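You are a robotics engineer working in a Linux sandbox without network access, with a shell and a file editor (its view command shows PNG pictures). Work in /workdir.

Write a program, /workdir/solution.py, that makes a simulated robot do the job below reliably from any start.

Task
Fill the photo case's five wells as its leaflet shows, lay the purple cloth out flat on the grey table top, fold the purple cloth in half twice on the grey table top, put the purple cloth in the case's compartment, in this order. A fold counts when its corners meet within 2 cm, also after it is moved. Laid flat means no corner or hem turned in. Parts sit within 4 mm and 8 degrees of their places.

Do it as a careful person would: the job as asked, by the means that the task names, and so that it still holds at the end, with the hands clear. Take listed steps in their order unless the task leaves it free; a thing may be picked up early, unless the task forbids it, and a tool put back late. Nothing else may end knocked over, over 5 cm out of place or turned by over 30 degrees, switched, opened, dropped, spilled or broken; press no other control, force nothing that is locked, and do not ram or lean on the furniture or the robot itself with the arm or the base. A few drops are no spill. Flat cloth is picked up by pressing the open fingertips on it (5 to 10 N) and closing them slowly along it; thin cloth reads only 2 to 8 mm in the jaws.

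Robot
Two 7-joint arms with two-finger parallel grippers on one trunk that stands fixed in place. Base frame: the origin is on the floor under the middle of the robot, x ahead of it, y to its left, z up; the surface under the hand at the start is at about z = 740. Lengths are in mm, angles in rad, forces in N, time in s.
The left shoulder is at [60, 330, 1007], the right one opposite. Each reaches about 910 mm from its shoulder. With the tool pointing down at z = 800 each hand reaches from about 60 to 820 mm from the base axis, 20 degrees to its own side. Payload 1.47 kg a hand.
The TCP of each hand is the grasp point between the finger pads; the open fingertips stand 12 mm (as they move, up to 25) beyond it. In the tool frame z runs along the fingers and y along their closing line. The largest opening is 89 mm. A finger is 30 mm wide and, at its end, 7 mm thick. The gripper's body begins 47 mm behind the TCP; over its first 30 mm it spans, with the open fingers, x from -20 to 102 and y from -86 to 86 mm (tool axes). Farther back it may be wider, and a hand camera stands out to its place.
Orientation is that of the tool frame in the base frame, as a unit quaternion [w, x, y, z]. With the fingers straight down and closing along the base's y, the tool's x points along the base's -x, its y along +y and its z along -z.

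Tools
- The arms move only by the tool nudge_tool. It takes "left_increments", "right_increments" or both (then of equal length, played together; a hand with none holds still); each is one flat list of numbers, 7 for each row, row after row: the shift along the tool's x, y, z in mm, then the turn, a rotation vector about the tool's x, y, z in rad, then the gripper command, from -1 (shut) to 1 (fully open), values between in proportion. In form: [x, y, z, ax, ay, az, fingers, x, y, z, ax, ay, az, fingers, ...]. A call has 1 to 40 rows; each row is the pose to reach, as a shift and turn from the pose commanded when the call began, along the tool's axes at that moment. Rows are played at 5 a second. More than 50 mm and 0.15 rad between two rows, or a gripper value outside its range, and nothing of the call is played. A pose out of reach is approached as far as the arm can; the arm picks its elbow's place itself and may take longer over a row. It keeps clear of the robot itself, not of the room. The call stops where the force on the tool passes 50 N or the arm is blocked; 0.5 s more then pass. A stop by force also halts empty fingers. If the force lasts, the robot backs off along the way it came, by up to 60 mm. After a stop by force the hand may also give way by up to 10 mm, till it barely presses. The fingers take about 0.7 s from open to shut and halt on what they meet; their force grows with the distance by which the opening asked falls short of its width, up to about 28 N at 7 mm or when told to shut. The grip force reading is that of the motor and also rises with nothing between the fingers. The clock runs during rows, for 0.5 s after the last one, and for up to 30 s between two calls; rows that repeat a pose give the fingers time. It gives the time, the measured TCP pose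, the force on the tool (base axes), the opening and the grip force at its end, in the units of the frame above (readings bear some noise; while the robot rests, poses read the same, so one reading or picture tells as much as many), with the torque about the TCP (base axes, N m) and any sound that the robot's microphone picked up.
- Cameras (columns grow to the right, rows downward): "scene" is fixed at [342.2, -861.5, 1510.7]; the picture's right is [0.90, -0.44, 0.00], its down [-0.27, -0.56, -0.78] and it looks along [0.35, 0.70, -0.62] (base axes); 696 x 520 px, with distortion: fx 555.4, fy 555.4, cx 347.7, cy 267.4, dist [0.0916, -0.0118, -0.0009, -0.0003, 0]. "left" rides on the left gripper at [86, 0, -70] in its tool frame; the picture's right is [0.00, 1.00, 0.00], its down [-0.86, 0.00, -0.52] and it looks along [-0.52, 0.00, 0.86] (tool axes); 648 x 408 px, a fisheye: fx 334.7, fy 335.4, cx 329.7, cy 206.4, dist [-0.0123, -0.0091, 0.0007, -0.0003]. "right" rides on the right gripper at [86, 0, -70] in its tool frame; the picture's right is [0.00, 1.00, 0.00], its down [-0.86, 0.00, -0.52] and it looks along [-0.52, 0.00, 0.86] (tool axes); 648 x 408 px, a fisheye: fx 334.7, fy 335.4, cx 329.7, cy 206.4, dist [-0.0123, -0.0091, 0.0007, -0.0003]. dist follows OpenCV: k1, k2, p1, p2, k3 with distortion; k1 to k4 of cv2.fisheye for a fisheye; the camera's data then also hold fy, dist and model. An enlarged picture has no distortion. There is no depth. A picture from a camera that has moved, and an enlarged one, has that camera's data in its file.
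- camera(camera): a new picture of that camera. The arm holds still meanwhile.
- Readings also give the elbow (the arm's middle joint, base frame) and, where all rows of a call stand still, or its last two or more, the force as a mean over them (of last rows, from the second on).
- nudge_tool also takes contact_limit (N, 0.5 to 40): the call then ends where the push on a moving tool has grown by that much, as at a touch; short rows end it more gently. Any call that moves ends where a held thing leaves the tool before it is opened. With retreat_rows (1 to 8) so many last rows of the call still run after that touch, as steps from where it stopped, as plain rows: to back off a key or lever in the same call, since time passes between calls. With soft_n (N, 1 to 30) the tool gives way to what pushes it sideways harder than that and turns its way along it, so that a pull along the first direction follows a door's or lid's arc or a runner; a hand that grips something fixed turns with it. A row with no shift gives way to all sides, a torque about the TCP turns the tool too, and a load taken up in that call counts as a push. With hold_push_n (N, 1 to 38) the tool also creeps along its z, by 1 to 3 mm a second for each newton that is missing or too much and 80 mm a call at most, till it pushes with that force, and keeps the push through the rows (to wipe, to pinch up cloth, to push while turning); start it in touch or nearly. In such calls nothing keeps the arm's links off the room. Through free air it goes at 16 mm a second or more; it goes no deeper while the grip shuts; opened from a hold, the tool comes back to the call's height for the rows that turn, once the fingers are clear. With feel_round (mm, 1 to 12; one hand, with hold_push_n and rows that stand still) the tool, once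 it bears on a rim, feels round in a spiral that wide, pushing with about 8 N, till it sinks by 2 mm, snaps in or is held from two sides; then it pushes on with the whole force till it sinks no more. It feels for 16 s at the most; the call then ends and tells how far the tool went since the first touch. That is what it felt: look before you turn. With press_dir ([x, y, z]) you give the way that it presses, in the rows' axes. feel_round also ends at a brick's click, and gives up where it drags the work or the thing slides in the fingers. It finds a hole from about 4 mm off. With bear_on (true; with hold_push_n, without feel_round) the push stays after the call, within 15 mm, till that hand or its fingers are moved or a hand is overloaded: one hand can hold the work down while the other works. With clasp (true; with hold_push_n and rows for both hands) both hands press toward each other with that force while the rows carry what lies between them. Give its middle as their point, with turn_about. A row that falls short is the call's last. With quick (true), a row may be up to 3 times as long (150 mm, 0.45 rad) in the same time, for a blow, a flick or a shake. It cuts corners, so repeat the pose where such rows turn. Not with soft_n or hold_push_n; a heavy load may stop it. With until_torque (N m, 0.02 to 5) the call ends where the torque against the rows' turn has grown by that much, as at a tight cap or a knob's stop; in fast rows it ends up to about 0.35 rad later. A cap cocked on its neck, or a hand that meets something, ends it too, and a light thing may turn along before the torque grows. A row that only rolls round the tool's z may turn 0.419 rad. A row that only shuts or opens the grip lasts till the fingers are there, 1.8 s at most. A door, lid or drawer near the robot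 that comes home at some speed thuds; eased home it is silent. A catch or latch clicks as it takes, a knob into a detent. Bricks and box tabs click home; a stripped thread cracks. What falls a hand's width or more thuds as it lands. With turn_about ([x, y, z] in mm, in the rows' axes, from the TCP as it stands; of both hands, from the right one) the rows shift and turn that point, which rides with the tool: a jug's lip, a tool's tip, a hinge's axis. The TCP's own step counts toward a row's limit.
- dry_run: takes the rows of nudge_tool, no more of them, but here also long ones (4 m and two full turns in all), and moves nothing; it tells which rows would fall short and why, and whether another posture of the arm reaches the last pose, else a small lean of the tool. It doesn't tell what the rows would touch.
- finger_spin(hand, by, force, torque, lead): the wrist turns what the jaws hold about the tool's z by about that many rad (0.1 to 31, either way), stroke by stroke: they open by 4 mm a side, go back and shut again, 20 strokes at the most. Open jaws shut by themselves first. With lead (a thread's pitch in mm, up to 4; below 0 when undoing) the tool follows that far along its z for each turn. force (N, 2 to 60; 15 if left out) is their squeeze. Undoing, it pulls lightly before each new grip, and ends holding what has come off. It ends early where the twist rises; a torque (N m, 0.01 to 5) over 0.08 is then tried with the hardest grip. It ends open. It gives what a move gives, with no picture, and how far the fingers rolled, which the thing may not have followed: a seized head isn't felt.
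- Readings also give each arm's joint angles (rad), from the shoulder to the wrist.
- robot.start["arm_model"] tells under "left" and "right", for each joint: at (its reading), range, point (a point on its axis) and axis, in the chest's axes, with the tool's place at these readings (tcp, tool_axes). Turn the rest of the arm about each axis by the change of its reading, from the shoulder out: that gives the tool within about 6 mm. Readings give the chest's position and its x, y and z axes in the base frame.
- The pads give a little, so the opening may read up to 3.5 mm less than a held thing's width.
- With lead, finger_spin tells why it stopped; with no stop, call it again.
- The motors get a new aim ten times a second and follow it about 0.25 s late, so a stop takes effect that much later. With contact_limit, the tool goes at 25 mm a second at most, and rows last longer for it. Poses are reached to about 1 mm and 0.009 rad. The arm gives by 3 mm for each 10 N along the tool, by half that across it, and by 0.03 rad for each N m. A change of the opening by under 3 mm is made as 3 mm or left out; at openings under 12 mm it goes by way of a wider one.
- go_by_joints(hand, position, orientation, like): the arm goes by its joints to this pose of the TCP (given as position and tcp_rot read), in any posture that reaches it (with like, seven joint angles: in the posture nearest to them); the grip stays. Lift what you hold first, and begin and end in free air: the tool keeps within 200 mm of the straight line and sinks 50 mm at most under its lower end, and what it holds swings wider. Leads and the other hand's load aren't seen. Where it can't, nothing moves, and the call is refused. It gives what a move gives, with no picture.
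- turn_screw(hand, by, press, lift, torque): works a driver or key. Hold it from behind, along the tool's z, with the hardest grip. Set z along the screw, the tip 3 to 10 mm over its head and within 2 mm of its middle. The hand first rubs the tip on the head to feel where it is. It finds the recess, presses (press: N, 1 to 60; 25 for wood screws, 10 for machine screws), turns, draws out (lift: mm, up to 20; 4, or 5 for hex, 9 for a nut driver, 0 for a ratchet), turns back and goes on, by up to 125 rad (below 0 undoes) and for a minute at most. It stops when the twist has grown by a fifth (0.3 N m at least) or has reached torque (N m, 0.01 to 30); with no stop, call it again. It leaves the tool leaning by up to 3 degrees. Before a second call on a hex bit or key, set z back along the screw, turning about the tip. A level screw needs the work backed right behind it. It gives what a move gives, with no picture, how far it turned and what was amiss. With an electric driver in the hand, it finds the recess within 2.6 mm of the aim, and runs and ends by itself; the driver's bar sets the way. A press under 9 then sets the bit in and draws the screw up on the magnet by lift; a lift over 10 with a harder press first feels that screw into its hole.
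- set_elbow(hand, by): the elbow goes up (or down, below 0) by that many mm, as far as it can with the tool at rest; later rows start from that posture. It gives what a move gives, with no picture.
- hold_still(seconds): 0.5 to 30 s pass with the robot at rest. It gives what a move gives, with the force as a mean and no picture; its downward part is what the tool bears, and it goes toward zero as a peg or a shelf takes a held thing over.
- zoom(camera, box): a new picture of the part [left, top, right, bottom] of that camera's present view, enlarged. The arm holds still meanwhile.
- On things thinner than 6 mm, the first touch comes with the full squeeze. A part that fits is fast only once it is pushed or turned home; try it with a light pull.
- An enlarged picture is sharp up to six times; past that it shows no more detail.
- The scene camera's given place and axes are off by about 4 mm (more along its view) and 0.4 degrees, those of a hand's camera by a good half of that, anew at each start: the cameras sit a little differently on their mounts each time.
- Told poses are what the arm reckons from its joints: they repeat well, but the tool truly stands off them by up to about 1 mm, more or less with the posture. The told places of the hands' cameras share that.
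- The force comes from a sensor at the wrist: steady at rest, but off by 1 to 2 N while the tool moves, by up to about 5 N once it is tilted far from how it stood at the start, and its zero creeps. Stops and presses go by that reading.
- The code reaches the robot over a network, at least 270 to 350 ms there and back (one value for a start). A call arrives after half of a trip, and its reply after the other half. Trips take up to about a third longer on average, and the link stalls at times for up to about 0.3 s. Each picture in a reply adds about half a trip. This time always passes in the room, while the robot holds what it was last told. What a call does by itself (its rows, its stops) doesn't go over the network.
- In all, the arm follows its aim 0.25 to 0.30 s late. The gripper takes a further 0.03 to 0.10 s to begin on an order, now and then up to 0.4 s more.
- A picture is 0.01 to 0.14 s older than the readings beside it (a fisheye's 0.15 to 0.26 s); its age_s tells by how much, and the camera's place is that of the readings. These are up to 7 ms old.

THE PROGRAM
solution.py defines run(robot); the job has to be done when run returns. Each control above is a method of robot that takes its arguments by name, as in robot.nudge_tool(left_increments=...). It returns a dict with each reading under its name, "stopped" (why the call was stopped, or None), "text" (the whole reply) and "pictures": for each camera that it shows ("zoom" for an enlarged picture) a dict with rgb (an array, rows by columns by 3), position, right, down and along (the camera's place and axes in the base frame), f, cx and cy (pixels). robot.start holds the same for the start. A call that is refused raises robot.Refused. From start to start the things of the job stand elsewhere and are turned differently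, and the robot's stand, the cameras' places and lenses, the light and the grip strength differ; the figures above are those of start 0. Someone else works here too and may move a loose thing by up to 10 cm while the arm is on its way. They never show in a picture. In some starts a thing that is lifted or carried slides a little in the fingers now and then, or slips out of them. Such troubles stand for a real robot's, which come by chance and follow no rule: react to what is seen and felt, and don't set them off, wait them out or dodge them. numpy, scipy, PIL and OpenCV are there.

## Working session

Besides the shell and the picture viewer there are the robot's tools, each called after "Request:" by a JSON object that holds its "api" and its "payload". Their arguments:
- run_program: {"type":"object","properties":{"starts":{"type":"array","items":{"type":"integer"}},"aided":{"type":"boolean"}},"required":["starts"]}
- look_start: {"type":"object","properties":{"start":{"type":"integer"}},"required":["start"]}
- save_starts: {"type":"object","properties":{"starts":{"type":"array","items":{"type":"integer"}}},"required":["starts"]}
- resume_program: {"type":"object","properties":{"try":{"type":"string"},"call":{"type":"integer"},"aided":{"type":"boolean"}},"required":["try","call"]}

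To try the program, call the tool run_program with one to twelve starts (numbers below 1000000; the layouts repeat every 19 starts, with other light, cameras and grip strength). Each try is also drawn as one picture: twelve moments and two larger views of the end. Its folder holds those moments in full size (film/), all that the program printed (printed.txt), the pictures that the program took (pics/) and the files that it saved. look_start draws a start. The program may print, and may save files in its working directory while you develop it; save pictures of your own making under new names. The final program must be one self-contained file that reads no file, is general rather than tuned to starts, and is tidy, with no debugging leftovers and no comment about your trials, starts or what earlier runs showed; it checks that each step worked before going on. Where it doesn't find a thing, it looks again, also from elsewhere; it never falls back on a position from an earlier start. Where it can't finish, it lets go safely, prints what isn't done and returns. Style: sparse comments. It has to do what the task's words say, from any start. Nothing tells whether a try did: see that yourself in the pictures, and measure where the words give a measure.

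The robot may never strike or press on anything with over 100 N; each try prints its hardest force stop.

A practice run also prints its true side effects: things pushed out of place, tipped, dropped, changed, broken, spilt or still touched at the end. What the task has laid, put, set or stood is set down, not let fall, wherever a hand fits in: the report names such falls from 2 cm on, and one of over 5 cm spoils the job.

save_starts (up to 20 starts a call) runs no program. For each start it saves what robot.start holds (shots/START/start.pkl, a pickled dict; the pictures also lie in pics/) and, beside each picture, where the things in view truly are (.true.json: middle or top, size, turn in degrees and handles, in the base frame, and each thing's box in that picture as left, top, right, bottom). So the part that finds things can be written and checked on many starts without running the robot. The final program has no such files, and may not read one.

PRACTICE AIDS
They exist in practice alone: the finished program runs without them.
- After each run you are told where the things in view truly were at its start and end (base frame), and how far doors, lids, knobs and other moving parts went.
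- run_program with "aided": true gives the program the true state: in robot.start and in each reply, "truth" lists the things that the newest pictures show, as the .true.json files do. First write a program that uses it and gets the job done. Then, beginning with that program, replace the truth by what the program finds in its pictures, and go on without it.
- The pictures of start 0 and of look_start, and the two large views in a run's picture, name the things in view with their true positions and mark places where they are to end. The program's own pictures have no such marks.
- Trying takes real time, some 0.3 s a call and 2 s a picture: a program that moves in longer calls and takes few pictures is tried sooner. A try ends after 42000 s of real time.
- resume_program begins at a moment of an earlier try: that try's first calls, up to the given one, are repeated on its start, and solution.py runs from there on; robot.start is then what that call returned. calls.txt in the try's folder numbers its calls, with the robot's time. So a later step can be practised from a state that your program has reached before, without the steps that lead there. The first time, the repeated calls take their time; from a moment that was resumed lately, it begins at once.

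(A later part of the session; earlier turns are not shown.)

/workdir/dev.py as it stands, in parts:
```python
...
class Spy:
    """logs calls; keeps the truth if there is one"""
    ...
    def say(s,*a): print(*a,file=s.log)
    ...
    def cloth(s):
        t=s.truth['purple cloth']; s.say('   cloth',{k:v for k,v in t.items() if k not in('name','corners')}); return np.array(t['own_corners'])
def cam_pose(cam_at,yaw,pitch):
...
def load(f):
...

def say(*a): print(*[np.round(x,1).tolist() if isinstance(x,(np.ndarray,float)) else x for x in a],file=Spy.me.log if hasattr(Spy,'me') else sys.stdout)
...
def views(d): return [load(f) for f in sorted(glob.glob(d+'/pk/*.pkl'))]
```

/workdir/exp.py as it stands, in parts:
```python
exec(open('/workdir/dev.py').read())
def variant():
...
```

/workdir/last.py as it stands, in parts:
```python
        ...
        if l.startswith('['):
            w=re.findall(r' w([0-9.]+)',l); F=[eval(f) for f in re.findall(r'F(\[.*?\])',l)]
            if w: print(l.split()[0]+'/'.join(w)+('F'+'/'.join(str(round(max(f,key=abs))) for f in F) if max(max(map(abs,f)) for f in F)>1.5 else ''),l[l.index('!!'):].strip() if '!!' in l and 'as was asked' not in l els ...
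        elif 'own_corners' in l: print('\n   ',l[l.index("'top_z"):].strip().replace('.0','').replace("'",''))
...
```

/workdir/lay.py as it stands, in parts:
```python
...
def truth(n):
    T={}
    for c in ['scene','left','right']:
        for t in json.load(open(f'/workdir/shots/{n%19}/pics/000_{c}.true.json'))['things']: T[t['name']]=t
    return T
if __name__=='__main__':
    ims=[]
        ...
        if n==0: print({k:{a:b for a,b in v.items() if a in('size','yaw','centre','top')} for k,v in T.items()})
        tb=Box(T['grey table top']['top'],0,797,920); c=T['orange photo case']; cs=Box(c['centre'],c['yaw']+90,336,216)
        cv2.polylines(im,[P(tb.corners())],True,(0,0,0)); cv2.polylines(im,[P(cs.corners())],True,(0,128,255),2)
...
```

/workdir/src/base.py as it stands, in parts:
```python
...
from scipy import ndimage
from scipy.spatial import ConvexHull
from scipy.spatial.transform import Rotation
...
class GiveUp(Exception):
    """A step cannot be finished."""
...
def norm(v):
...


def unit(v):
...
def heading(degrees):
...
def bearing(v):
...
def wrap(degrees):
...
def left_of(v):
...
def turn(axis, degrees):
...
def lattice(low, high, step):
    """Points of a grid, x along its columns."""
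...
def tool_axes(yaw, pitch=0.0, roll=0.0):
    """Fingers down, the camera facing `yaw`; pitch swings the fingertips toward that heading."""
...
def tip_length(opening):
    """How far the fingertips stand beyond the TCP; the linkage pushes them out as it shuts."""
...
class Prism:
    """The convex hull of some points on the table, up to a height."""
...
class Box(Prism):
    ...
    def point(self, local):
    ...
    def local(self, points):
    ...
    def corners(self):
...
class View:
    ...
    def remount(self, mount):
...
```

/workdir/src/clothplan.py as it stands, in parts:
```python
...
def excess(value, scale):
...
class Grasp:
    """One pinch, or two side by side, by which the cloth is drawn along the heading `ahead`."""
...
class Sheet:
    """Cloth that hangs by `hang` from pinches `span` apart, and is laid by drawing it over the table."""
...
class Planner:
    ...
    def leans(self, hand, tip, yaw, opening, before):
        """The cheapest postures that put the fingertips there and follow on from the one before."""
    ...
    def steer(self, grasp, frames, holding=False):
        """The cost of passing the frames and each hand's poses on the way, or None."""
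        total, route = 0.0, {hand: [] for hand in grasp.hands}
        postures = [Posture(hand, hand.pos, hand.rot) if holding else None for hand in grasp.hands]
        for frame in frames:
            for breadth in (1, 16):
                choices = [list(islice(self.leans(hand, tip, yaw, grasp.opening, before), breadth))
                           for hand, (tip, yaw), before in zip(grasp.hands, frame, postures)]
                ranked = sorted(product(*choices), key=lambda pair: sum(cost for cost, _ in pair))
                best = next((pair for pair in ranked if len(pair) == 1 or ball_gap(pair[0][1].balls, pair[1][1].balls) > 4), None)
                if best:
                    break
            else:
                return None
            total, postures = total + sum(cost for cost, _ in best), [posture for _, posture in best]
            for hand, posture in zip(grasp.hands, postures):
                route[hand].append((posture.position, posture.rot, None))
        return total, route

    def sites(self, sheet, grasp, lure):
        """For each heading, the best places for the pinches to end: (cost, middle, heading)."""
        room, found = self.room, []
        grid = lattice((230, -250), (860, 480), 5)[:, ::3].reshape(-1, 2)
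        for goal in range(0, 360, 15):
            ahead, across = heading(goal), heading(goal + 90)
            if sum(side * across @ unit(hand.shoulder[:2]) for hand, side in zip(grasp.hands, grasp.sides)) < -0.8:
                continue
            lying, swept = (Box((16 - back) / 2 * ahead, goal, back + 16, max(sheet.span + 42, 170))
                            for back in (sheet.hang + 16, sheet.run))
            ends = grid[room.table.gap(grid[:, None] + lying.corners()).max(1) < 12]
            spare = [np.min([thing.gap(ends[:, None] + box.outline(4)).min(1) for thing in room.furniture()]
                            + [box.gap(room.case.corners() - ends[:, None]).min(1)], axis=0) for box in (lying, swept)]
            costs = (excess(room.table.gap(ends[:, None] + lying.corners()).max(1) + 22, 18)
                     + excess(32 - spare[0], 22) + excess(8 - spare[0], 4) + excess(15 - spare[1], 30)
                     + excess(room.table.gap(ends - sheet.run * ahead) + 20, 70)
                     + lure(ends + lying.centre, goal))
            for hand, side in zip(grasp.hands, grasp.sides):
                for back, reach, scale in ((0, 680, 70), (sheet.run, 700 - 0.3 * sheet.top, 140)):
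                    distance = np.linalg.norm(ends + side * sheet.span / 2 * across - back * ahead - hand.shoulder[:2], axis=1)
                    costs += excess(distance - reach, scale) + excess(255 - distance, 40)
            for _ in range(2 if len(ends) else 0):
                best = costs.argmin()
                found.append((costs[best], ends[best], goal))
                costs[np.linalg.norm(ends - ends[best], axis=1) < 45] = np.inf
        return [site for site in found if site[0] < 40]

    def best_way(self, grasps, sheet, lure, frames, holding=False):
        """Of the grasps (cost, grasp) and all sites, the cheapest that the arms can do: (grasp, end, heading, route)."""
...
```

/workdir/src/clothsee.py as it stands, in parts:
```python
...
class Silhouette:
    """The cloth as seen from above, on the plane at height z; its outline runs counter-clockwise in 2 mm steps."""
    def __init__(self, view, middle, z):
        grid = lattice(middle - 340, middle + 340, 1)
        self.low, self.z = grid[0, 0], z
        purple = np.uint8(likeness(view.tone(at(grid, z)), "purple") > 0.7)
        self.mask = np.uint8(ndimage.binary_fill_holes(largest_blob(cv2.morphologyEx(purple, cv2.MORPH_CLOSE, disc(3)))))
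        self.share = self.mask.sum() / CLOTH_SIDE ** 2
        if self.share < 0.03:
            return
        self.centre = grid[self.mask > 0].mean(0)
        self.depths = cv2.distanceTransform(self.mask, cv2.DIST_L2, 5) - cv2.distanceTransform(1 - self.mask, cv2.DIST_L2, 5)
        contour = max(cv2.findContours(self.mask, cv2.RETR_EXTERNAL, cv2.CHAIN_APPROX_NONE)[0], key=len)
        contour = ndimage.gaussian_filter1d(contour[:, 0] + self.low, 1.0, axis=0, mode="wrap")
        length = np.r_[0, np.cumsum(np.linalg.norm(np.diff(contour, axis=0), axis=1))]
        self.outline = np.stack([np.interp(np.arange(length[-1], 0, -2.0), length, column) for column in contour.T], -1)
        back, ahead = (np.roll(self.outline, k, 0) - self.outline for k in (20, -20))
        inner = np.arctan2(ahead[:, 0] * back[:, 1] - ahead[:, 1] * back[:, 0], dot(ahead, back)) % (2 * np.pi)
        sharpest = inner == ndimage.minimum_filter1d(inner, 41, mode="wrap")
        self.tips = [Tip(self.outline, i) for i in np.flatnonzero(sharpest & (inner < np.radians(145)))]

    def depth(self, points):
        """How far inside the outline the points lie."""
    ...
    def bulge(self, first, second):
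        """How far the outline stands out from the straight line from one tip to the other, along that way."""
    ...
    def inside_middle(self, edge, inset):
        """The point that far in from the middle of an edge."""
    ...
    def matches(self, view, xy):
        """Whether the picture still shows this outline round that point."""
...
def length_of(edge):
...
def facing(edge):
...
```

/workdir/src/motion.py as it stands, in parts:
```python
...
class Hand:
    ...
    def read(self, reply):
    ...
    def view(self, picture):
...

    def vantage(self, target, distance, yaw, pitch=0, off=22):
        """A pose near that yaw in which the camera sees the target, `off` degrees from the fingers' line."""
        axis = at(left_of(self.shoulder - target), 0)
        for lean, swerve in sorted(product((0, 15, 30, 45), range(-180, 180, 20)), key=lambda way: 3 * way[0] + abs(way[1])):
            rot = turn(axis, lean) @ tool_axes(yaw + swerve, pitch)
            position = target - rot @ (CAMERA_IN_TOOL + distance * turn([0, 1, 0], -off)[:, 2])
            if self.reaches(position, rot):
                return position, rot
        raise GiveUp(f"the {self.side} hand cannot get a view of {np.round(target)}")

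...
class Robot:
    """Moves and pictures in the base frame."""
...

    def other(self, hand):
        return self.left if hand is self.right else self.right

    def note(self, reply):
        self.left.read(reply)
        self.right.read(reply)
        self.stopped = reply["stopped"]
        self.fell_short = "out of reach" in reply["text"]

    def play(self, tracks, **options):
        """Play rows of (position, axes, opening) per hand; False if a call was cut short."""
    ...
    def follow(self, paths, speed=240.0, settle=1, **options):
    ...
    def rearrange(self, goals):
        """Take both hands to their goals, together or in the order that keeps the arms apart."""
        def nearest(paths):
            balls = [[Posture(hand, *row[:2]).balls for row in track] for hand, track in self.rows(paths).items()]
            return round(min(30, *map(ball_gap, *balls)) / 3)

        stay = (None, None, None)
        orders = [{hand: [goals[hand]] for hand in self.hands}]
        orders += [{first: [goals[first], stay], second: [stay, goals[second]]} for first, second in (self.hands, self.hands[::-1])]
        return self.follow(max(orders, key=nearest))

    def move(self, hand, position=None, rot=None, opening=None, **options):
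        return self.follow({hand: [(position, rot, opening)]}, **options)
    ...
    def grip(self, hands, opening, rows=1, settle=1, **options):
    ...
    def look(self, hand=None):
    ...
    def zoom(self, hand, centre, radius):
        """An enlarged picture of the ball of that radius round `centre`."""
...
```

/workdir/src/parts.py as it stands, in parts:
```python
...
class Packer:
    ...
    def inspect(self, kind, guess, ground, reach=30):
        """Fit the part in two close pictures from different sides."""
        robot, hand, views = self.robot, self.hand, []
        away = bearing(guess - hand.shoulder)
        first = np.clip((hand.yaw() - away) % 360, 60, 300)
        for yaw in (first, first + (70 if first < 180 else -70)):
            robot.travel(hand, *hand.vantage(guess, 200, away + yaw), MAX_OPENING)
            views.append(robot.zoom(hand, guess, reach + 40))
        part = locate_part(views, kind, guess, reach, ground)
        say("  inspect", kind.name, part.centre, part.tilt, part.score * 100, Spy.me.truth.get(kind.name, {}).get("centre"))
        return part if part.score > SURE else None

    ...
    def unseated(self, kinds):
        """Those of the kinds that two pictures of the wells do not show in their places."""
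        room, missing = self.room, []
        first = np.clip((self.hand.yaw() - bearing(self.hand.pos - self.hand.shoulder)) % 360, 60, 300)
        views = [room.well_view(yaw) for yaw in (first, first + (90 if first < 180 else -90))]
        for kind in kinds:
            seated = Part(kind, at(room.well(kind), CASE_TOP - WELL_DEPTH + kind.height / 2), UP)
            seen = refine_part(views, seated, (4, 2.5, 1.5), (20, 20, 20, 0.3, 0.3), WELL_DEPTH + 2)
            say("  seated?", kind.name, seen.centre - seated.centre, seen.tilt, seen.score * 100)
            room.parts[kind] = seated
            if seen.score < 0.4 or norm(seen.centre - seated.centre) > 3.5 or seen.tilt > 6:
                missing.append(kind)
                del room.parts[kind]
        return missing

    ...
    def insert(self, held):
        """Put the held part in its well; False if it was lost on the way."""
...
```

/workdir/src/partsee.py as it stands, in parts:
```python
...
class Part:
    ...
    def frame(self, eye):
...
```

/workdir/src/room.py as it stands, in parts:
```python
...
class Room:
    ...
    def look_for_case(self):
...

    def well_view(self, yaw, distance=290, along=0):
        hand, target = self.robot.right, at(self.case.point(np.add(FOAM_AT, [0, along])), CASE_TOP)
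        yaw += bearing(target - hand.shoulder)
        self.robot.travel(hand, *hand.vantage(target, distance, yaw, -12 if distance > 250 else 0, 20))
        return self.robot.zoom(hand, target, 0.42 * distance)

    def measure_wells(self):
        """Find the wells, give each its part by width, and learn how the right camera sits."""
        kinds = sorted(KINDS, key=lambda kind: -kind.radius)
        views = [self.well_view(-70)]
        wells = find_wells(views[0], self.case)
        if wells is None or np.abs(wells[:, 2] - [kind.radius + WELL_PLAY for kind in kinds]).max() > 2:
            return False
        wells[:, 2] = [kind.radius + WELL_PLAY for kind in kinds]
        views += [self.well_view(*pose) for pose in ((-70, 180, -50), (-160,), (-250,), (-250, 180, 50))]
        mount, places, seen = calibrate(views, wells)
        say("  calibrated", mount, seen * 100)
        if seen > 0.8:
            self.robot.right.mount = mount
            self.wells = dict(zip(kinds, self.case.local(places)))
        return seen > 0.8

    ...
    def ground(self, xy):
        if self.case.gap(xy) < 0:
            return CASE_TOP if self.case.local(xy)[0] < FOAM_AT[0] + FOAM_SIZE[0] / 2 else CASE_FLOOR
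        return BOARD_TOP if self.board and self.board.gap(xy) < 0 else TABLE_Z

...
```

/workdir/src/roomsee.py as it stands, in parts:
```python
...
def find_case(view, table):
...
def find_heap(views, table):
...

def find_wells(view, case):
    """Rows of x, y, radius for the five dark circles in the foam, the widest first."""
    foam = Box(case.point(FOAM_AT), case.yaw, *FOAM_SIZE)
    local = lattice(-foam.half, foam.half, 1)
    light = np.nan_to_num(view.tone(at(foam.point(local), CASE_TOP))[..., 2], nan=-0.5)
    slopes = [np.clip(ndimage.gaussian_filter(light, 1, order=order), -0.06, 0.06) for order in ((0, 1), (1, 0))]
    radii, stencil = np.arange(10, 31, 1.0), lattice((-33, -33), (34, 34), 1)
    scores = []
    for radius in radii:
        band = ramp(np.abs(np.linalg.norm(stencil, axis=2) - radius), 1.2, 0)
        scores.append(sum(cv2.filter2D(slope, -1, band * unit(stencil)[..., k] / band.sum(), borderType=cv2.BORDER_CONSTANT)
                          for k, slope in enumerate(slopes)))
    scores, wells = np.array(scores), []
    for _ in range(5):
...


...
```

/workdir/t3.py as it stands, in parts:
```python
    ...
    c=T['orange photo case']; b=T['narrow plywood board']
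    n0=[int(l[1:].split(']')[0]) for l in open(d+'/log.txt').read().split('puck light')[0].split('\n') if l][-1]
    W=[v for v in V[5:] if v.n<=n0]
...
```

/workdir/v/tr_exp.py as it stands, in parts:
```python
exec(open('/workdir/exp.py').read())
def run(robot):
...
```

```bash
cd /workdir
cat > ed.py <<'E'
def sub(f,a,b,n=1):
    f=f if '/' in f else f'/workdir/src/{f}.py'
    s=open(f).read(); assert a in s,(f,a); open(f,'w').write(s.replace(a,b) if n==0 else s.replace(a,b,n))
def cut(f,a,b,new):
    """replace from a up to (not including) b; b None = end"""
    f=f if '/' in f else f'/workdir/src/{f}.py'
    s=open(f).read(); i=s.index(a); j=len(s) if b is None else s.index(b,i+1); open(f,'w').write(s[:i]+new+s[j:])
E
python - <<'E'
from ed import *
sub('motion','''    def vantage(self''','''    def twist(self):
        """The present yaw, counted from the arm's own bearing and kept off the wrist's stop."""
        return np.clip((self.yaw() - bearing(self.pos - self.shoulder)) % 360, 60, 300)

    def fingertips(self):
        return self.pos + tip_length(20) * self.rot[:, 2]

    def rest(self):
        return self.shoulder + [330, 40, 20], tool_axes(self.twist()), None

    def vantage(self''')
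sub('motion','''        """Take both hands to their goals, together or in the order that keeps the arms apart."""''','''        """Take hands to their goals and an idle one to rest, in the order that keeps the arms apart."""''')
sub('motion','''        stay = (None, None, None)
''','''        stay, goals = (None, None, None), {hand: goals.get(hand) or hand.rest() for hand in self.hands}
''')
sub('motion','''        return self.follow(max(orders, key=nearest))
''','''        self.follow(max(orders, key=nearest))
        return all(norm(hand.pos - goal[0]) < 10 for hand, goal in goals.items())
''')
cut('motion','    def other(self','    def note','')
sub('parts','''        away = bearing(guess - hand.shoulder)
        first = np.clip((hand.yaw() - away) % 360, 60, 300)
''','''        away, first = bearing(guess - hand.shoulder), hand.twist()
''')
sub('parts','''        room, missing = self.room, []
        first = np.clip((self.hand.yaw() - bearing(self.hand.pos - self.hand.shoulder)) % 360, 60, 300)
''','''        room, missing, first = self.room, [], self.hand.twist()
''')
sub('room','''    def well_view(self''','''    def check_case(self, view):
        """Look for the case anew unless the picture shows it where it was."""
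        case = find_case(view, self.table)
        if case is None or np.abs(case.corners() - self.case.corners()).max() > 15:
            self.robot.rearrange({})
            self.look_for_case()

    def compartment(self):
        return Box(self.case.point(COMPARTMENT_AT), self.case.yaw, *COMPARTMENT_SIZE)

    def foam(self):
        return Box(self.case.point(FOAM_AT), self.case.yaw, *FOAM_SIZE)

    def well_view(self''')
sub('room','find_wells(views[0], self.case)','find_wells(views[0], self.foam())')
sub('roomsee','def find_wells(view, case):','def find_wells(view, foam):')
sub('roomsee','''    foam = Box(case.point(FOAM_AT), case.yaw, *FOAM_SIZE)
''','')
sub('room','''            return CASE_TOP if self.case.local(xy)[0] < FOAM_AT[0] + FOAM_SIZE[0] / 2 else CASE_FLOOR''','''            return CASE_FLOOR if self.compartment().gap(xy) < 0 else CASE_TOP''')
E
cat > src/cloth.py <<'E'


# ---------------------------------------------------------------- handling the cloth

PINCH_FORCE = 8.0
HOLDING = 0.6
SURVEY_PITCH = 26
TUNE = dict(inset=18, side=20, w=50, h=4, open=30, run_up=70, w1=44, w2=44, h2=10)


def anywhere(centres, _):
    return excess(np.linalg.norm(centres - [480, 150], axis=-1), 150)


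class Folder:
    def __init__(self, robot, room):
        self.robot, self.room, self.planner = robot, room, Planner(robot, room)
        self.chance = np.random.default_rng(0)

    # ---- looking

    def survey(self, z=TABLE_Z + 2, yaw=180):
        robot, room = self.robot, self.room
        for _ in range(5):
            hand, aim = robot.left if room.cloth[1] > 0 else robot.right, at(room.cloth, TABLE_Z)
            robot.rearrange({hand: (*hand.vantage(aim, 500, yaw, -SURVEY_PITCH, SURVEY_PITCH), MAX_OPENING)})
            wide = robot.look(hand)
            heap = find_heap([wide], room.table)
            if heap is None:
                room.survey()
                continue
            room.cloth = (heap.min(0) + heap.max(0)) / 2
            if norm(room.cloth - aim[:2]) < 80:
                radius = np.abs(at(heap - room.cloth, 0) @ wide.axes[:, :2]).max() + 35
                shape = Silhouette(robot.zoom(hand, at(room.cloth, TABLE_Z), radius), room.cloth, z)
                say("survey", shape.centre, shape.share * 100, [(t.corner.round().tolist(), round(t.flaw, 1)) for t in shape.tips], [round(length_of(e)) for e in shape.edges()])
                Spy.me.cloth()
                room.check_case(wide)
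                return shape
        raise GiveUp("the cloth was not found")

    def calibrate(self, shape):
        """Learn how the left camera sits, from a second picture of the flat cloth with the hand turned round."""
        hand, first = self.robot.left, shape.view
        other = self.survey(yaw=20)
        slides = turn([0, 1, 0], -SURVEY_PITCH)[:, :2]
        shift = slides @ np.linalg.lstsq(((first.tool[1] - other.view.tool[1]) @ slides)[:2], other.centre - shape.centre, rcond=None)[0]
        say("  left mount", shift)
        if norm(shift) < 9:
            hand.mount[:3] += shift
            other.view.remount(hand.mount)
        return Silhouette(other.view, other.centre, other.z)

    # ---- moving

    def pinch(self, grasp, route, shape=None):
        """Press the open fingertips on the cloth and close them along it; with a shape, only if it still lies so."""
        robot, hands, opening = self.robot, grasp.hands, grasp.opening

        def above(height):
            return {hand: (route[hand][0][0] + height * UP, route[hand][0][1], opening) for hand in hands}

        if not robot.rearrange(above(HOVER)) or shape and not shape.matches(robot.look(hands[0]), grasp.start[0][0]):
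            return False
        robot.follow({hand: [pose] for hand, pose in above(-2).items()}, speed=25, settle=0, contact_limit=5)
        if all(hand.pos[2] < pose[0][2] for hand, pose in above(18).items()):
            openings = [opening, opening, *np.linspace(opening, 16, 5), 0, 0]
            robot.play({hand: [(hand.pos, hand.rot, width) for width in openings] for hand in hands}, hold_push_n=PINCH_FORCE)
            say("  pinched", [hand.width for hand in hands])
            if all(HOLDING < hand.width < 22 for hand in hands):
                return True
        self.release(hands, opening)
        return False

    def release(self, hands, opening):
        self.robot.grip(hands, opening, rows=2, settle=0)
        self.robot.follow({hand: [(hand.pos + height * UP, None, None) for height in (8, 110)] for hand in hands}, speed=150, settle=0)

    def carry(self, route, first, last):
        self.robot.follow({hand: poses[first:last] for hand, poses in route.items()}, speed=150)
        say("  w", [hand.width for hand in route])
        return all(hand.width > HOLDING and norm(hand.pos - poses[last - 1][0]) < 25 for hand, poses in route.items())

    def lay(self, route, first, opening):
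        """Follow the route to its end on the table and let go; False if the cloth had to be put down otherwise."""
        if not self.carry(route, first, -1):
            self.put_down()
            return False
        self.robot.follow({hand: poses[-1:] for hand, poses in route.items()}, speed=25, contact_limit=6)
        self.release(list(route), opening)
        return True

    def way_down(self, hands, sheet):
        """A route that lays the cloth which those hands hold now, or None."""
        tips = [hand.fingertips() for hand in hands]
        line = bearing(tips[0] - tips[1]) if len(hands) == 2 else hands[0].yaw()
        grasps = []
        for ahead in [self.ahead] if len(hands) == 2 else line + np.arange(0, 360, 90):
            flips = [90 * round(wrap(hand.yaw() - ahead) / 90) for hand in hands]
            grasps.append((0, Grasp(ahead, 30, hands, [(tip, ahead) for tip in tips], flips)))

        def frames(grasp, end, goal):
            return sheet.carry(grasp, grasp.middle, grasp.ahead, end, goal, sheet.span - 8) + sheet.lay(grasp, end, goal)

        way = self.planner.best_way(grasps, sheet, anywhere, frames, holding=True)
        if way:
            self.room.cloth = way[1] - sheet.hang / 2 * heading(way[2])
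        return way and way[3]

    def put_down(self):
        """Lay the cloth on the table with one hand, if any still holds it."""
        robot = self.robot
        holding = [hand for hand in robot.hands if HOLDING < hand.width < 22]
        for hand in robot.hands:
            if hand.width < 22 and hand not in holding[:1]:
                robot.grip([hand], 36)
        for hand in holding[:1]:
            robot.rearrange({hand: (at(hand.pos, max(hand.pos[2], TABLE_Z + 200)), hand.rot, None)})
            route = self.way_down([hand], Sheet(0, 380, 0, 12))
            if route and self.carry(route, 0, -1):
                robot.follow({hand: route[hand][-1:]}, speed=25, contact_limit=6)
            elif hand.width > HOLDING:
                robot.move(hand, at(hand.pos, TABLE_Z + 45), speed=25, contact_limit=4)
            self.release([hand], 36)

    # ---- laying it flat

    def corner_spot(self, tip, side):
        """Where to pinch a tip across the edge before it (0) or after it (1), and the direction to close in."""
        along = tip.sides[side]
        inward = left_of(along) * (1 if side else -1)
        reach = np.clip(8 + 43 / np.tan(np.radians(tip.angle + 0.1)), TUNE["side"], 60)
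        return tip.corner + reach * along + TUNE["inset"] * inward, bearing(-inward)

    def spread(self, shape, doubt):
        """Take the two tips likeliest to be the ends of a hem, pull them taut and draw the cloth over the table."""
        robot, grasps, sure = self.robot, [], set()
        for first, second in permutations(shape.tips, 2):
            length = length_of((first, second))
            miss = max((length - CLOTH_SIDE - 8) / 10, (CLOTH_SIDE - 10 - length) / 30, 0)
            cost = min(miss, 6) + 0.6 * (first.flaw + second.flaw) + min(np.abs(shape.bulge(first, second)).max() / 15, 4)
            spots = [self.corner_spot(first, 1), self.corner_spot(second, 0)]
            if norm(spots[0][0] - spots[1][0]) > 115 and min(shape.depth(xy) for xy, _ in spots) > 6:
                ways = self.planner.grasps(bearing(spots[1][0] - spots[0][0]) - 90, TUNE["w"], spots)
                sure.update(ways if cost < 0.8 else [])
                cost = 2 * cost + doubt * self.chance.random()
                grasps += [(cost, grasp) for grasp in ways]
        sheet = Sheet(CLOTH_SIDE - 2 * TUNE["side"] - 2, 305, TUNE["run_up"], TUNE["h"])

        def frames(grasp, end, goal):
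            middle, span = grasp.middle - 60 * heading(grasp.ahead), grasp.span - 6
            return [grasp.start, grasp.frame(middle, grasp.ahead, 140, span),
                    *sheet.carry(grasp, middle, grasp.ahead, end, goal, span), *sheet.lay(grasp, end, goal)]

        way = self.planner.best_way(sorted(grasps, key=lambda item: item[0])[:120], sheet, anywhere, frames)
        if way is None:
            return False
        grasp, end, self.ahead, route = way
        if not self.pinch(grasp, route):
            return True
        self.room.cloth = end - sheet.hang / 2 * heading(self.ahead)
        if self.carry(route, 1, -4) and grasp not in sure:
            apart = at(heading(self.ahead + 90), 0) * (470 - grasp.span) / 2
            robot.follow({hand: [(hand.pos + side * apart, None, None)] for hand, side in zip(grasp.hands, grasp.sides)},
                         speed=20, settle=0, contact_limit=3)
            span = norm(robot.left.fingertips() - robot.right.fingertips()) - 4
            say("  span", span, [hand.width for hand in route])
            Spy.me.cloth()
            if min(hand.width for hand in route) > HOLDING:
                better = self.way_down(grasp.hands, Sheet(span, np.interp(span, (340, 430), (305, 235)), sheet.run_up, sheet.end_height))
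                if better or span < sheet.span:
                    self.lay(better, 0, TUNE["open"]) if better else self.put_down()
                    return True
        if min(hand.width for hand in route) > HOLDING:
            self.lay(route, -4, TUNE["open"])
        else:
            self.put_down()
        return True

    def draw_out(self, shape):
        """Take the cloth anywhere with one hand and lay it where there is room."""
        spots = lattice(shape.centre - 200, shape.centre + 200, 20).reshape(-1, 2)
        for xy in self.chance.permutation(spots[shape.depth(spots) > 25]):
            ahead = self.chance.uniform(0, 360)
            for grasp in self.planner.grasps(ahead, 44, [(xy, ahead)]):
                steered = self.planner.steer(grasp, [grasp.start, grasp.frame(xy, ahead, 300, 0)])
                if steered and self.room.case.gap(xy) > -200:
                    if self.pinch(grasp, steered[1]):
                        self.carry(steered[1], 1, 2)
                        self.put_down()
                    return
        raise GiveUp("the cloth cannot be reached")

    def is_flat(self, shape):
        edges = shape.edges()
        return (bool(edges) and shape.share > 0.95 and max(tip.blunt for tip in shape.tips) < 8
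                and all(length_of(edge) > 326 and np.abs(shape.bulge(*edge)).max() < 11 for edge in edges)
                and self.room.case.gap(shape.outline).min() > -3)

    def flatten(self, rounds=18):
        best, stale = 0.0, 0
        for _ in range(rounds):
            shape = self.survey()
            if self.is_flat(shape):
                return shape
            best, stale = (shape.share, 0) if shape.share > best + 0.04 else (best, stale + 1)
            if stale >= 3 and shape.share < 0.7 or not self.spread(shape, 2.0 * stale):
                self.draw_out(shape)
                best = 0.0
        raise GiveUp("the cloth would not lie flat")

    # ---- folding

    def turning(self, centres, ahead):
        """For each free wall's inward heading: the degrees that cloth at those places must turn on its way in."""
        way = self.room.compartment().centre - centres
        course = np.degrees(np.arctan2(way[..., 1], way[..., 0]))
        return {entry: np.abs(wrap(course - ahead)) + np.abs(wrap(entry - course))
                for entry in self.room.case.yaw + np.array([90, 180, 270])}

    def lure_strip(self, centres, goal):
        left, right = (np.linalg.norm(centres - hand.shoulder[:2], axis=-1) for hand in self.robot.hands)
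        turning = np.min([list(self.turning(centres, goal + side).values()) for side in (90, -90)], axis=(0, 1))
        return excess(right - 630, 70) + excess(340 - left, 40) + excess(turning, 120)

    def lure_packet(self, centres, goal):
        right = np.linalg.norm(centres - self.robot.right.shoulder[:2], axis=-1)
        return excess(np.min(list(self.turning(centres, goal).values()), axis=0), 40) + excess(right - 600, 200)

    def fold(self, shape, first):
        """Lift the cloth by the middles of two opposite edges, so that its halves hang together, and lay it down."""
        edges, grasps = shape.edges(), []
        for pair in zip(edges[:2], edges[2:]):
            if length_of(pair[0]) > 250:
                spots = [shape.inside_middle(edge, 22) for edge in pair]
                for ahead in bearing(spots[0] - spots[1]) + np.array([90, -90]):
                    grasps += self.planner.grasps(ahead, TUNE["w1" if first else "w2"], [(xy, ahead) for xy in spots])
                sheet = Sheet(CLOTH_SIDE - 46, 150, 50, 4) if first else Sheet(norm(spots[0] - spots[1]), 150, 50, TUNE["h2"])

        def frames(grasp, end, goal):
            span = min(grasp.span, sheet.span - 2)
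            return [grasp.start, grasp.frame(grasp.middle, grasp.ahead, sheet.top, span),
                    *sheet.carry(grasp, grasp.middle, grasp.ahead, end, goal, span), *sheet.lay(grasp, end, goal)]

        way = grasps and self.planner.best_way([(0, grasp) for grasp in grasps], sheet, self.lure_strip if first else self.lure_packet, frames)
        if not way:
            return False
        grasp, end, goal, route = way
        if self.pinch(grasp, route, shape):
            self.ahead, self.room.cloth = goal, end - sheet.hang / 2 * heading(goal)
            self.lay(route, 1, 30 if first else 34)
        return True

    def is_strip(self, shape):
        lengths = sorted(map(length_of, shape.edges()))
        return bool(lengths) and 150 < lengths[0] and lengths[1] < 180 and 320 < lengths[2] and lengths[3] < 356

    def is_packet(self, shape):
        lengths = sorted(map(length_of, shape.edges()))
        return bool(lengths) and 145 < lengths[0] and lengths[3] < 182

    # ---- putting it in the case

    def ways_in(self, grasp, centre):
        """Frames that draw the folded cloth low over a wall of the compartment, or else lift it in, with their costs."""
        room = self.room
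        goal, hanging = room.compartment().centre, Sheet(0, 150, 30, 16)
        s = np.linspace(0.1, 1, 10)[:, None]
        for entry, turning in self.turning(centre, grasp.ahead).items():
            pull = norm(goal - centre) / 3
            curve = BPoly(np.array([centre, centre + pull * heading(grasp.ahead), goal - pull * heading(entry), goal])[:, None], [0, 1])
            track, course = curve(s[:, 0]), unit(curve(s[:, 0], 1))
            tips = track + 68 * course
            heights = np.interp(np.linalg.norm(tips - tips[-1], axis=1), (0, 60, 170), (16, 60, 75))
            yield (excess(turning, 45) + excess(90 - room.foam().gap(track).min(), 10),
                   [grasp.frame(xy, bearing(way), height, 0) for xy, way, height in zip(tips, course, heights)])
            yield (5 + turning / 200, [grasp.frame(centre, grasp.ahead, 200, 0),
                                       *hanging.carry(grasp, centre, grasp.ahead, tips[-1], entry, 0), *hanging.lay(grasp, tips[-1], entry)])

    def stow(self, shape):
        room = self.room
        self.robot.rearrange({})
        room.look_for_case()
        crease = min(shape.edges(), key=lambda edge: abs(wrap(facing(edge) - self.ahead)))
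        ways = []
        for grasp in self.planner.grasps(facing(crease), 50, [(shape.inside_middle(crease, 10), facing(crease))]):
            for cost, frames in self.ways_in(grasp, shape.centre):
                steered = self.planner.steer(grasp, [grasp.start] + frames)
                if steered:
                    ways.append((cost + steered[0] + 0.5 * (grasp.hands[0] is self.robot.left), grasp, steered[1]))
        if not ways:
            return False
        cost, grasp, route = min(ways, key=lambda way: way[0])
        say("  stow", cost, grasp.hands[0].side, round(grasp.ahead), [p[0].round().tolist() for p in route[grasp.hands[0]][::3]])
        if self.pinch(grasp, route, shape):
            room.cloth = room.compartment().centre
            self.lay(route, 1, 36)
        return True
E
python - <<'E'
import sys; sys.path.insert(0,'/workdir')
from ed import *
sub('base','from scipy.spatial import ConvexHull','from scipy.interpolate import BPoly\nfrom scipy.spatial import ConvexHull')
sub('clothsee','self.low, self.z = grid[0, 0], z','self.view, self.low, self.z = view, grid[0, 0], z')
sub('/workdir/dev.py','''        t=s.truth['purple cloth']; s.say('   cloth',{k:v for k,v in t.items() if k not in('name','corners')}); return np.array(t['own_corners'])''','''        t=s.truth.get('purple cloth')
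        if t: s.say('   true',np.int32(t['own_corners']).tolist(),t['lies_open'],t['top_z']); return np.array(t['own_corners'])''')
E
cat > fake.py <<'E'
"""offline planner test with a fake robot and synthetic cloth"""
exec(open('/workdir/lay.py').read().split("if __name__")[0])
import time
class Poly:
    """a view that shows a purple polygon"""
    def __init__(s,pts): s.p=np.array(pts,float)
    def tone(s,P):
        inside=Prism(s.p,0).gap(P)<0
        return np.where(inside[...,None],[0.3,-0.5,-0.5],[0,0,0])
def setup(n):
    T=truth(n)
    class Api: start=pickle.load(open(f'/workdir/shots/{n}/start.pkl','rb'))
    b=Robot(Api); room=Room(b)
    room.table=Box(T['grey table top']['top'],0,797,920); c=T['orange photo case']
    room.case=Box(c['centre'],bearing(np.subtract(T["case's compartment"]['top'],c['centre'])),336,216,766)
    for k,t in T.items():
        if 'leaflet' in k: room.leaflet=Box(t['centre'],t['yaw'],*t['size'][:2],1010)
    for k,y in zip(KINDS,(-70,-35,0,35,70)): room.parts[k]=Part(k,at(room.case.point([-90,y]),752+k.height/2),UP)
    return b,room
class F(Folder):
    def pinch(s,grasp,route,shape=None): s.got=(grasp,route); return False
def spy(f):
    old=f.planner.best_way
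    def bw(*a,**k): f.way=old(*a,**k); return f.way
    f.planner.best_way=bw
def sil(box): return Silhouette(Poly(box.corners()),box.centre,742)
if __name__=='__main__':
  for n in map(int,sys.argv[1:]):
    b,room=setup(n); f=F(b,room); spy(f); print('== layout',n,'comp',room.compartment().centre.round(),round(room.case.yaw)); t=time.time()
    box=Box(truth(n)['purple cloth']['centre'],20,190,170)
    for i in range(2):
        if not f.spread(sil(box),0): print('NO SPREAD'); break
        box=Box(f.way[1]-150*heading(f.way[2]),f.way[2],340,340)
    if not f.fold(sil(box),True): print('NO FOLD1'); continue
    box=Box(f.way[1]-70*heading(f.way[2]),f.way[2],168,340)
    if not f.fold(sil(box),False): print('NO FOLD2'); continue
    box=Box(f.way[1]-70*heading(f.way[2]),f.way[2],165,168); f.ahead=f.way[2]
    b.rearrange=lambda g:0; room.look_for_case=lambda:0
    if not f.stow(sil(box)): print('NO STOW')
    print('  %.1fs'%(time.time()-t))
E
python fake.py 0 3 5 8 | sed 's/\.0\b//g; s/, /,/g'
```

```text
== layout 0 comp [ 617. -127.] 6
  way 11.3 [('r',[376,48],-160),('l',[516,99],-160)] -70 -> [680,180] 345 [[0,10,10,10,10,10,10,10,0],[10,10,10,10,10,10,10,10,0]]
  way 0.5 [('r',[643,35],-105),('l',[720,324],-105)] -15 -> [680,180] 345 [[0,0,0,0,0,0,0],[0,0,0,0,0,0,0]]
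  way 0.2 [('l',[573,361],255),('r',[497,76],255)] 165 -> [380,175] 180 [[0,0,0,0,0,0,0],[0,0,0,0,0,0,0]]
  way 2.2 [('l',[511,175],-180),('r',[389,175],0)] -90 -> [575,40] 285 [[10,10,10,10,10,10,10],[10,10,10,10,10,10,10]]
  stow 4.8 right -75 [[576,38,763],[626,-36,832],[660,-127,830],[582,-163,811]]
  13.1s
== layout 3 comp [503. -14.] 64
  way 21.8 [('l',[406,229],200),('r',[266,178],200)] -250 -> [335,-100] 195 [[10,10,10,10,10,20,10,10,10,0],[0,10,10,10,10,20,10,10,10,0]]
  way 9.6 [('r',[585,124],195),('l',[296,46],195)] -255 -> [440,85] 105 [[0,0,10,10,10,10,0],[0,0,32,32,20,10,0]]
NO FOLD1
== layout 5 comp [372. -53.] 100
  way 13.9 [('r',[470,125],110),('l',[426,246],-70)] 20 -> [650,265] 0 [[0,0,0,0,0,10,20],[0,0,0,0,0,0,0]]
  way 3.2 [('l',[349,414],270),('r',[349,116],90)] -180 -> [290,265] 180 [[0,0,0,0,0,0,0],[0,0,32,20,10,0,0]]
  way 0.7 [('l',[587,264],-180),('r',[293,265],-180)] -90 -> [425,135] 285 [[0,0,0,0,0,0,0],[0,10,0,0,0,0,0]]
  way 2.5 [('r',[423,143],-255),('l',[391,262],-75)] -165 -> [530,35] 210 [[0,0,32,20,10,10,0],[0,0,10,10,10,10,0]]
  stow 0.2 right -150 [[528,34,763],[472,-12,838],[406,-51,828],[331,-67,798]]
  28.4s
== layout 8 comp [ 507. -162.] 179
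  way 11.1 [('r',[373,39],-160),('l',[513,90],-160)] -70 -> [680,145] 345 [[0,10,10,10,10,10,10,10,0],[10,10,10,10,10,10,10,10,0]]
  way 0.2 [('r',[643,0],-105),('l',[720,289],-105)] -15 -> [680,145] 345 [[0,0,0,0,0,0,0],[0,0,0,0,0,0,0]]
  way 0 [('l',[573,326],75),('r',[497,41],75)] 165 -> [395,150] 180 [[0,0,0,0,0,0,0],[0,0,0,0,0,0,0]]
  way 1.7 [('r',[526,150],-180),('l',[404,150],0)] -90 -> [455,15] 285 [[10,10,10,10,10,10,10],[0,0,10,10,10,10,10]]
  stow 2 left -75 [[456,13,763],[487,-54,838],[511,-127,829],[512,-204,798]]
  15.4s
```

```bash
cd /workdir
python - <<'E'
from ed import *
sub('clothplan','box.gap(room.case.corners() - ends[:, None])','box.gap(np.vstack([room.case.corners(), room.case.centre]) - ends[:, None])')
sub('clothplan','self.leans(hand, tip, yaw, grasp.opening, before)','self.leans(hand, tip, yaw, 30 if before else grasp.opening, before)')
E
(python fake.py 0 1 2 3 4 6 7 9 10 | sed 's/\.0\b//g; s/, /,/g; s/ \[\[[0-9].*//' > v/f1.txt &
python fake.py 11 12 13 14 15 16 17 18 | sed 's/\.0\b//g; s/, /,/g; s/ \[\[[0-9].*//' > v/f2.txt; wait); cat v/f1.txt v/f2.txt | sed "s/\[('.*)\] //" | tr '\n' ' ' | sed 's/==/\n/g'
```

```text
 layout 0 comp [ 617. -127.] 6   way 11.3 -70 -> [680,180] 345   way 0.5 -15 -> [680,180] 345   way 0.2 165 -> [380,175] 180   way 2.2 -90 -> [575,40] 285   stow 0 right -75   13.6s 
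 layout 1 comp [ 627. -297.] -8   way 10.9 -250 -> [485,270] 90   way 0.3 0 -> [680,110] 0   way 0 0 -> [650,35] 0   way 2.2 -90 -> [560,-45] 285   stow 1.8 right -75   14.3s 
 layout 2 comp [ 535. -250.] 9   way 10 -250 -> [440,310] 90   way 0.2 0 -> [635,80] 345   way 0 165 -> [410,75] 180   way 1.7 -90 -> [485,-35] 285   stow 0 right -75   12.2s 
 layout 3 comp [503. -14.] 64   way 33.3 -250 -> [605,330] 135   way 33.4 -225 -> [515,305] 150   way 1.1 -30 -> [440,195] 330   way 3.5 -120 -> [380,150] 300   stow 0.6 right -60   35.1s 
 layout 4 comp [ 576. -157.] -3   way 10.7 -250 -> [395,370] 105   way 0.5 -75 -> [635,150] 345   way 0.2 165 -> [395,160] 180   way 1.9 -90 -> [530,30] 285   stow 0.7 right -75   18.1s 
 layout 6 comp [ 568. -209.] -14   way 10.7 -250 -> [440,335] 90   way 0.2 0 -> [635,115] 345   way 0.2 165 -> [410,150] 180   way 2.2 -90 -> [515,10] 285   stow 5.1 right -75   13.9s 
 layout 7 comp [485. -70.] 44   way 14.5 20 -> [650,270] 0   way 3.8 -180 -> [290,270] 180   way 0.5 0 -> [455,180] 330   way 2.8 -120 -> [380,85] 300   stow 0.1 right -60   17.1s 
 layout 9 comp [ 479. -286.] 16   way 10.1 -70 -> [500,-75] 285   way 0.2 15 -> [680,110] 0   way 0 0 -> [470,30] 0   way 1.5 -90 -> [410,-40] 285   stow 0 right -75   12.0s 
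 layout 10 comp [588. -97.] 93   way 12.6 -70 -> [665,215] 0   way 2.3 -180 -> [305,210] 180   way 0.3 180 -> [335,210] 180   way 2.4 -90 -> [485,85] 300   stow 0.4 right -60   16.1s 
 layout 11 comp [ 544. -153.] 22   way 11.5 -250 -> [440,345] 90   way 1 0 -> [680,190] 0   way 0 0 -> [515,170] 0   way 1.6 -90 -> [470,0] 285   stow 0 right -75   16.5s 
 layout 12 comp [ 633. -222.] 3   way 10.3 -70 -> [515,-40] 285   way 0.1 15 -> [635,115] 345   way 0.1 -15 -> [620,85] 0   way 1.8 -90 -> [590,-35] 285   stow 0.1 right -75   19.2s 
 layout 13 comp [ 493. -184.] -4   way 10.6 -250 -> [425,330] 90   way 0.1 0 -> [635,120] 345   way 0 165 -> [410,135] 180   way 1.8 -90 -> [485,-20] 270   stow 0 right -90   17.4s 
 layout 14 comp [ 472. -239.] -1   way 10.5 -250 -> [425,320] 90   way 0.2 0 -> [635,115] 345   way 0 -15 -> [560,70] 345   way 1.5 -105 -> [455,-60] 255   stow 0.1 right -105   18.5s 
 layout 15 comp [ 410. -112.] 163   way 11 -70 -> [635,150] 345   way 0.1 -15 -> [635,150] 345   way 0.1 165 -> [335,230] 165   way 2.4 -105 -> [410,70] 270   stow 0.1 right -90   15.7s 
 layout 16 comp [561. -71.] 84   way 13.2 20 -> [665,250] 0   way 2.5 -180 -> [290,250] 180   way 0.6 180 -> [305,250] 180   way 2.8 -90 -> [515,110] 285   stow 0.2 right -75   17.0s 
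 layout 17 comp [612. -88.] 12   way 11.6 -250 -> [440,385] 105   way 1 -75 -> [635,220] 345   way 0.3 165 -> [350,170] 195   way 1.9 -75 -> [515,80] 300   stow 0.9 right -60   14.9s 
 layout 18 comp [ 615. -196.] 9   way 11.6 -70 -> [725,125] 345   way 0.7 -15 -> [725,125] 345   way 0.1 -15 -> [590,115] 0   way 1.7 -90 -> [575,-35] 285   stow 0 right -75   15.4s 
```

```bash
cd /workdir
cat > solution.py <<'E'
exec(open('/workdir/exp.py').read())
import traceback
def run(api):
    x=Spy(api); b=Robot(x); room=Room(b)
    TUNE.update([dict(),dict(h=22,open=50),dict(inset=30,w=46,open=44,side=22)][x.no%3]); say('TUNE',x.no%3)
    try:
        room.survey(); f=Folder(b,room)
        try: s=f.flatten(5)
        except GiveUp as e:
            s=f.survey()
            if not f.is_flat(s): return
        say('PHASE fold1'); f.fold(f.calibrate(s),True); s=f.survey(745)
        if not f.is_strip(s): return
        say('PHASE fold2'); f.fold(s,False); s=f.survey(749)
        if not s.edges(): return
        say('PHASE stow',f.is_packet(s)); f.stow(s); s=f.survey(754)
    except Exception: say(traceback.format_exc())
E
cp solution.py v/cloth_dev.py
cat > lg.py <<'E'
"""lg.py RUNGLOB [pattern]: compact log"""
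import sys,glob,re
for d in sorted(glob.glob('runs/'+sys.argv[1]),key=lambda d:(d[5:8],int(d.split('start')[-1]))):
    print('\n==',d[5:],end=' '); t=''
    for l in open(d+'/log.txt'):
        l=l.strip()
        if l.startswith('['):
            F=[max(map(abs,eval(f))) for f in re.findall(r'F(\[.*?\])',l)]
            o=''; m=re.search(r'/(\d+) t=(\d+)',l); t=f'real {m[1]} sim {m[2]}' if m else t
            if '!!' in l:
                e=l[l.index('!!')+5:]
                if 'as was asked' not in e and not re.match('(practice|the hardest|hardest)',e,re.I): o=' '+e[:110]
            if F and max(F)>14: o+=f' F{max(F)}'
            if 'go_by' in l: o+=' gobyj'
            if o: print('<'+l.split()[0]+o+'>',end=' ')
            n=l.split()[0]
        elif len(sys.argv)<3 or re.search(sys.argv[2]+'|Error|File',l): print(('\n '+n if re.match('inspect|survey|PHASE',l) else '')+re.sub(r'\.0\b','',l).replace(', ',',').replace('np.float64',''),end='; ')
    print(t,end='')
E
```

```text
(no output)
```

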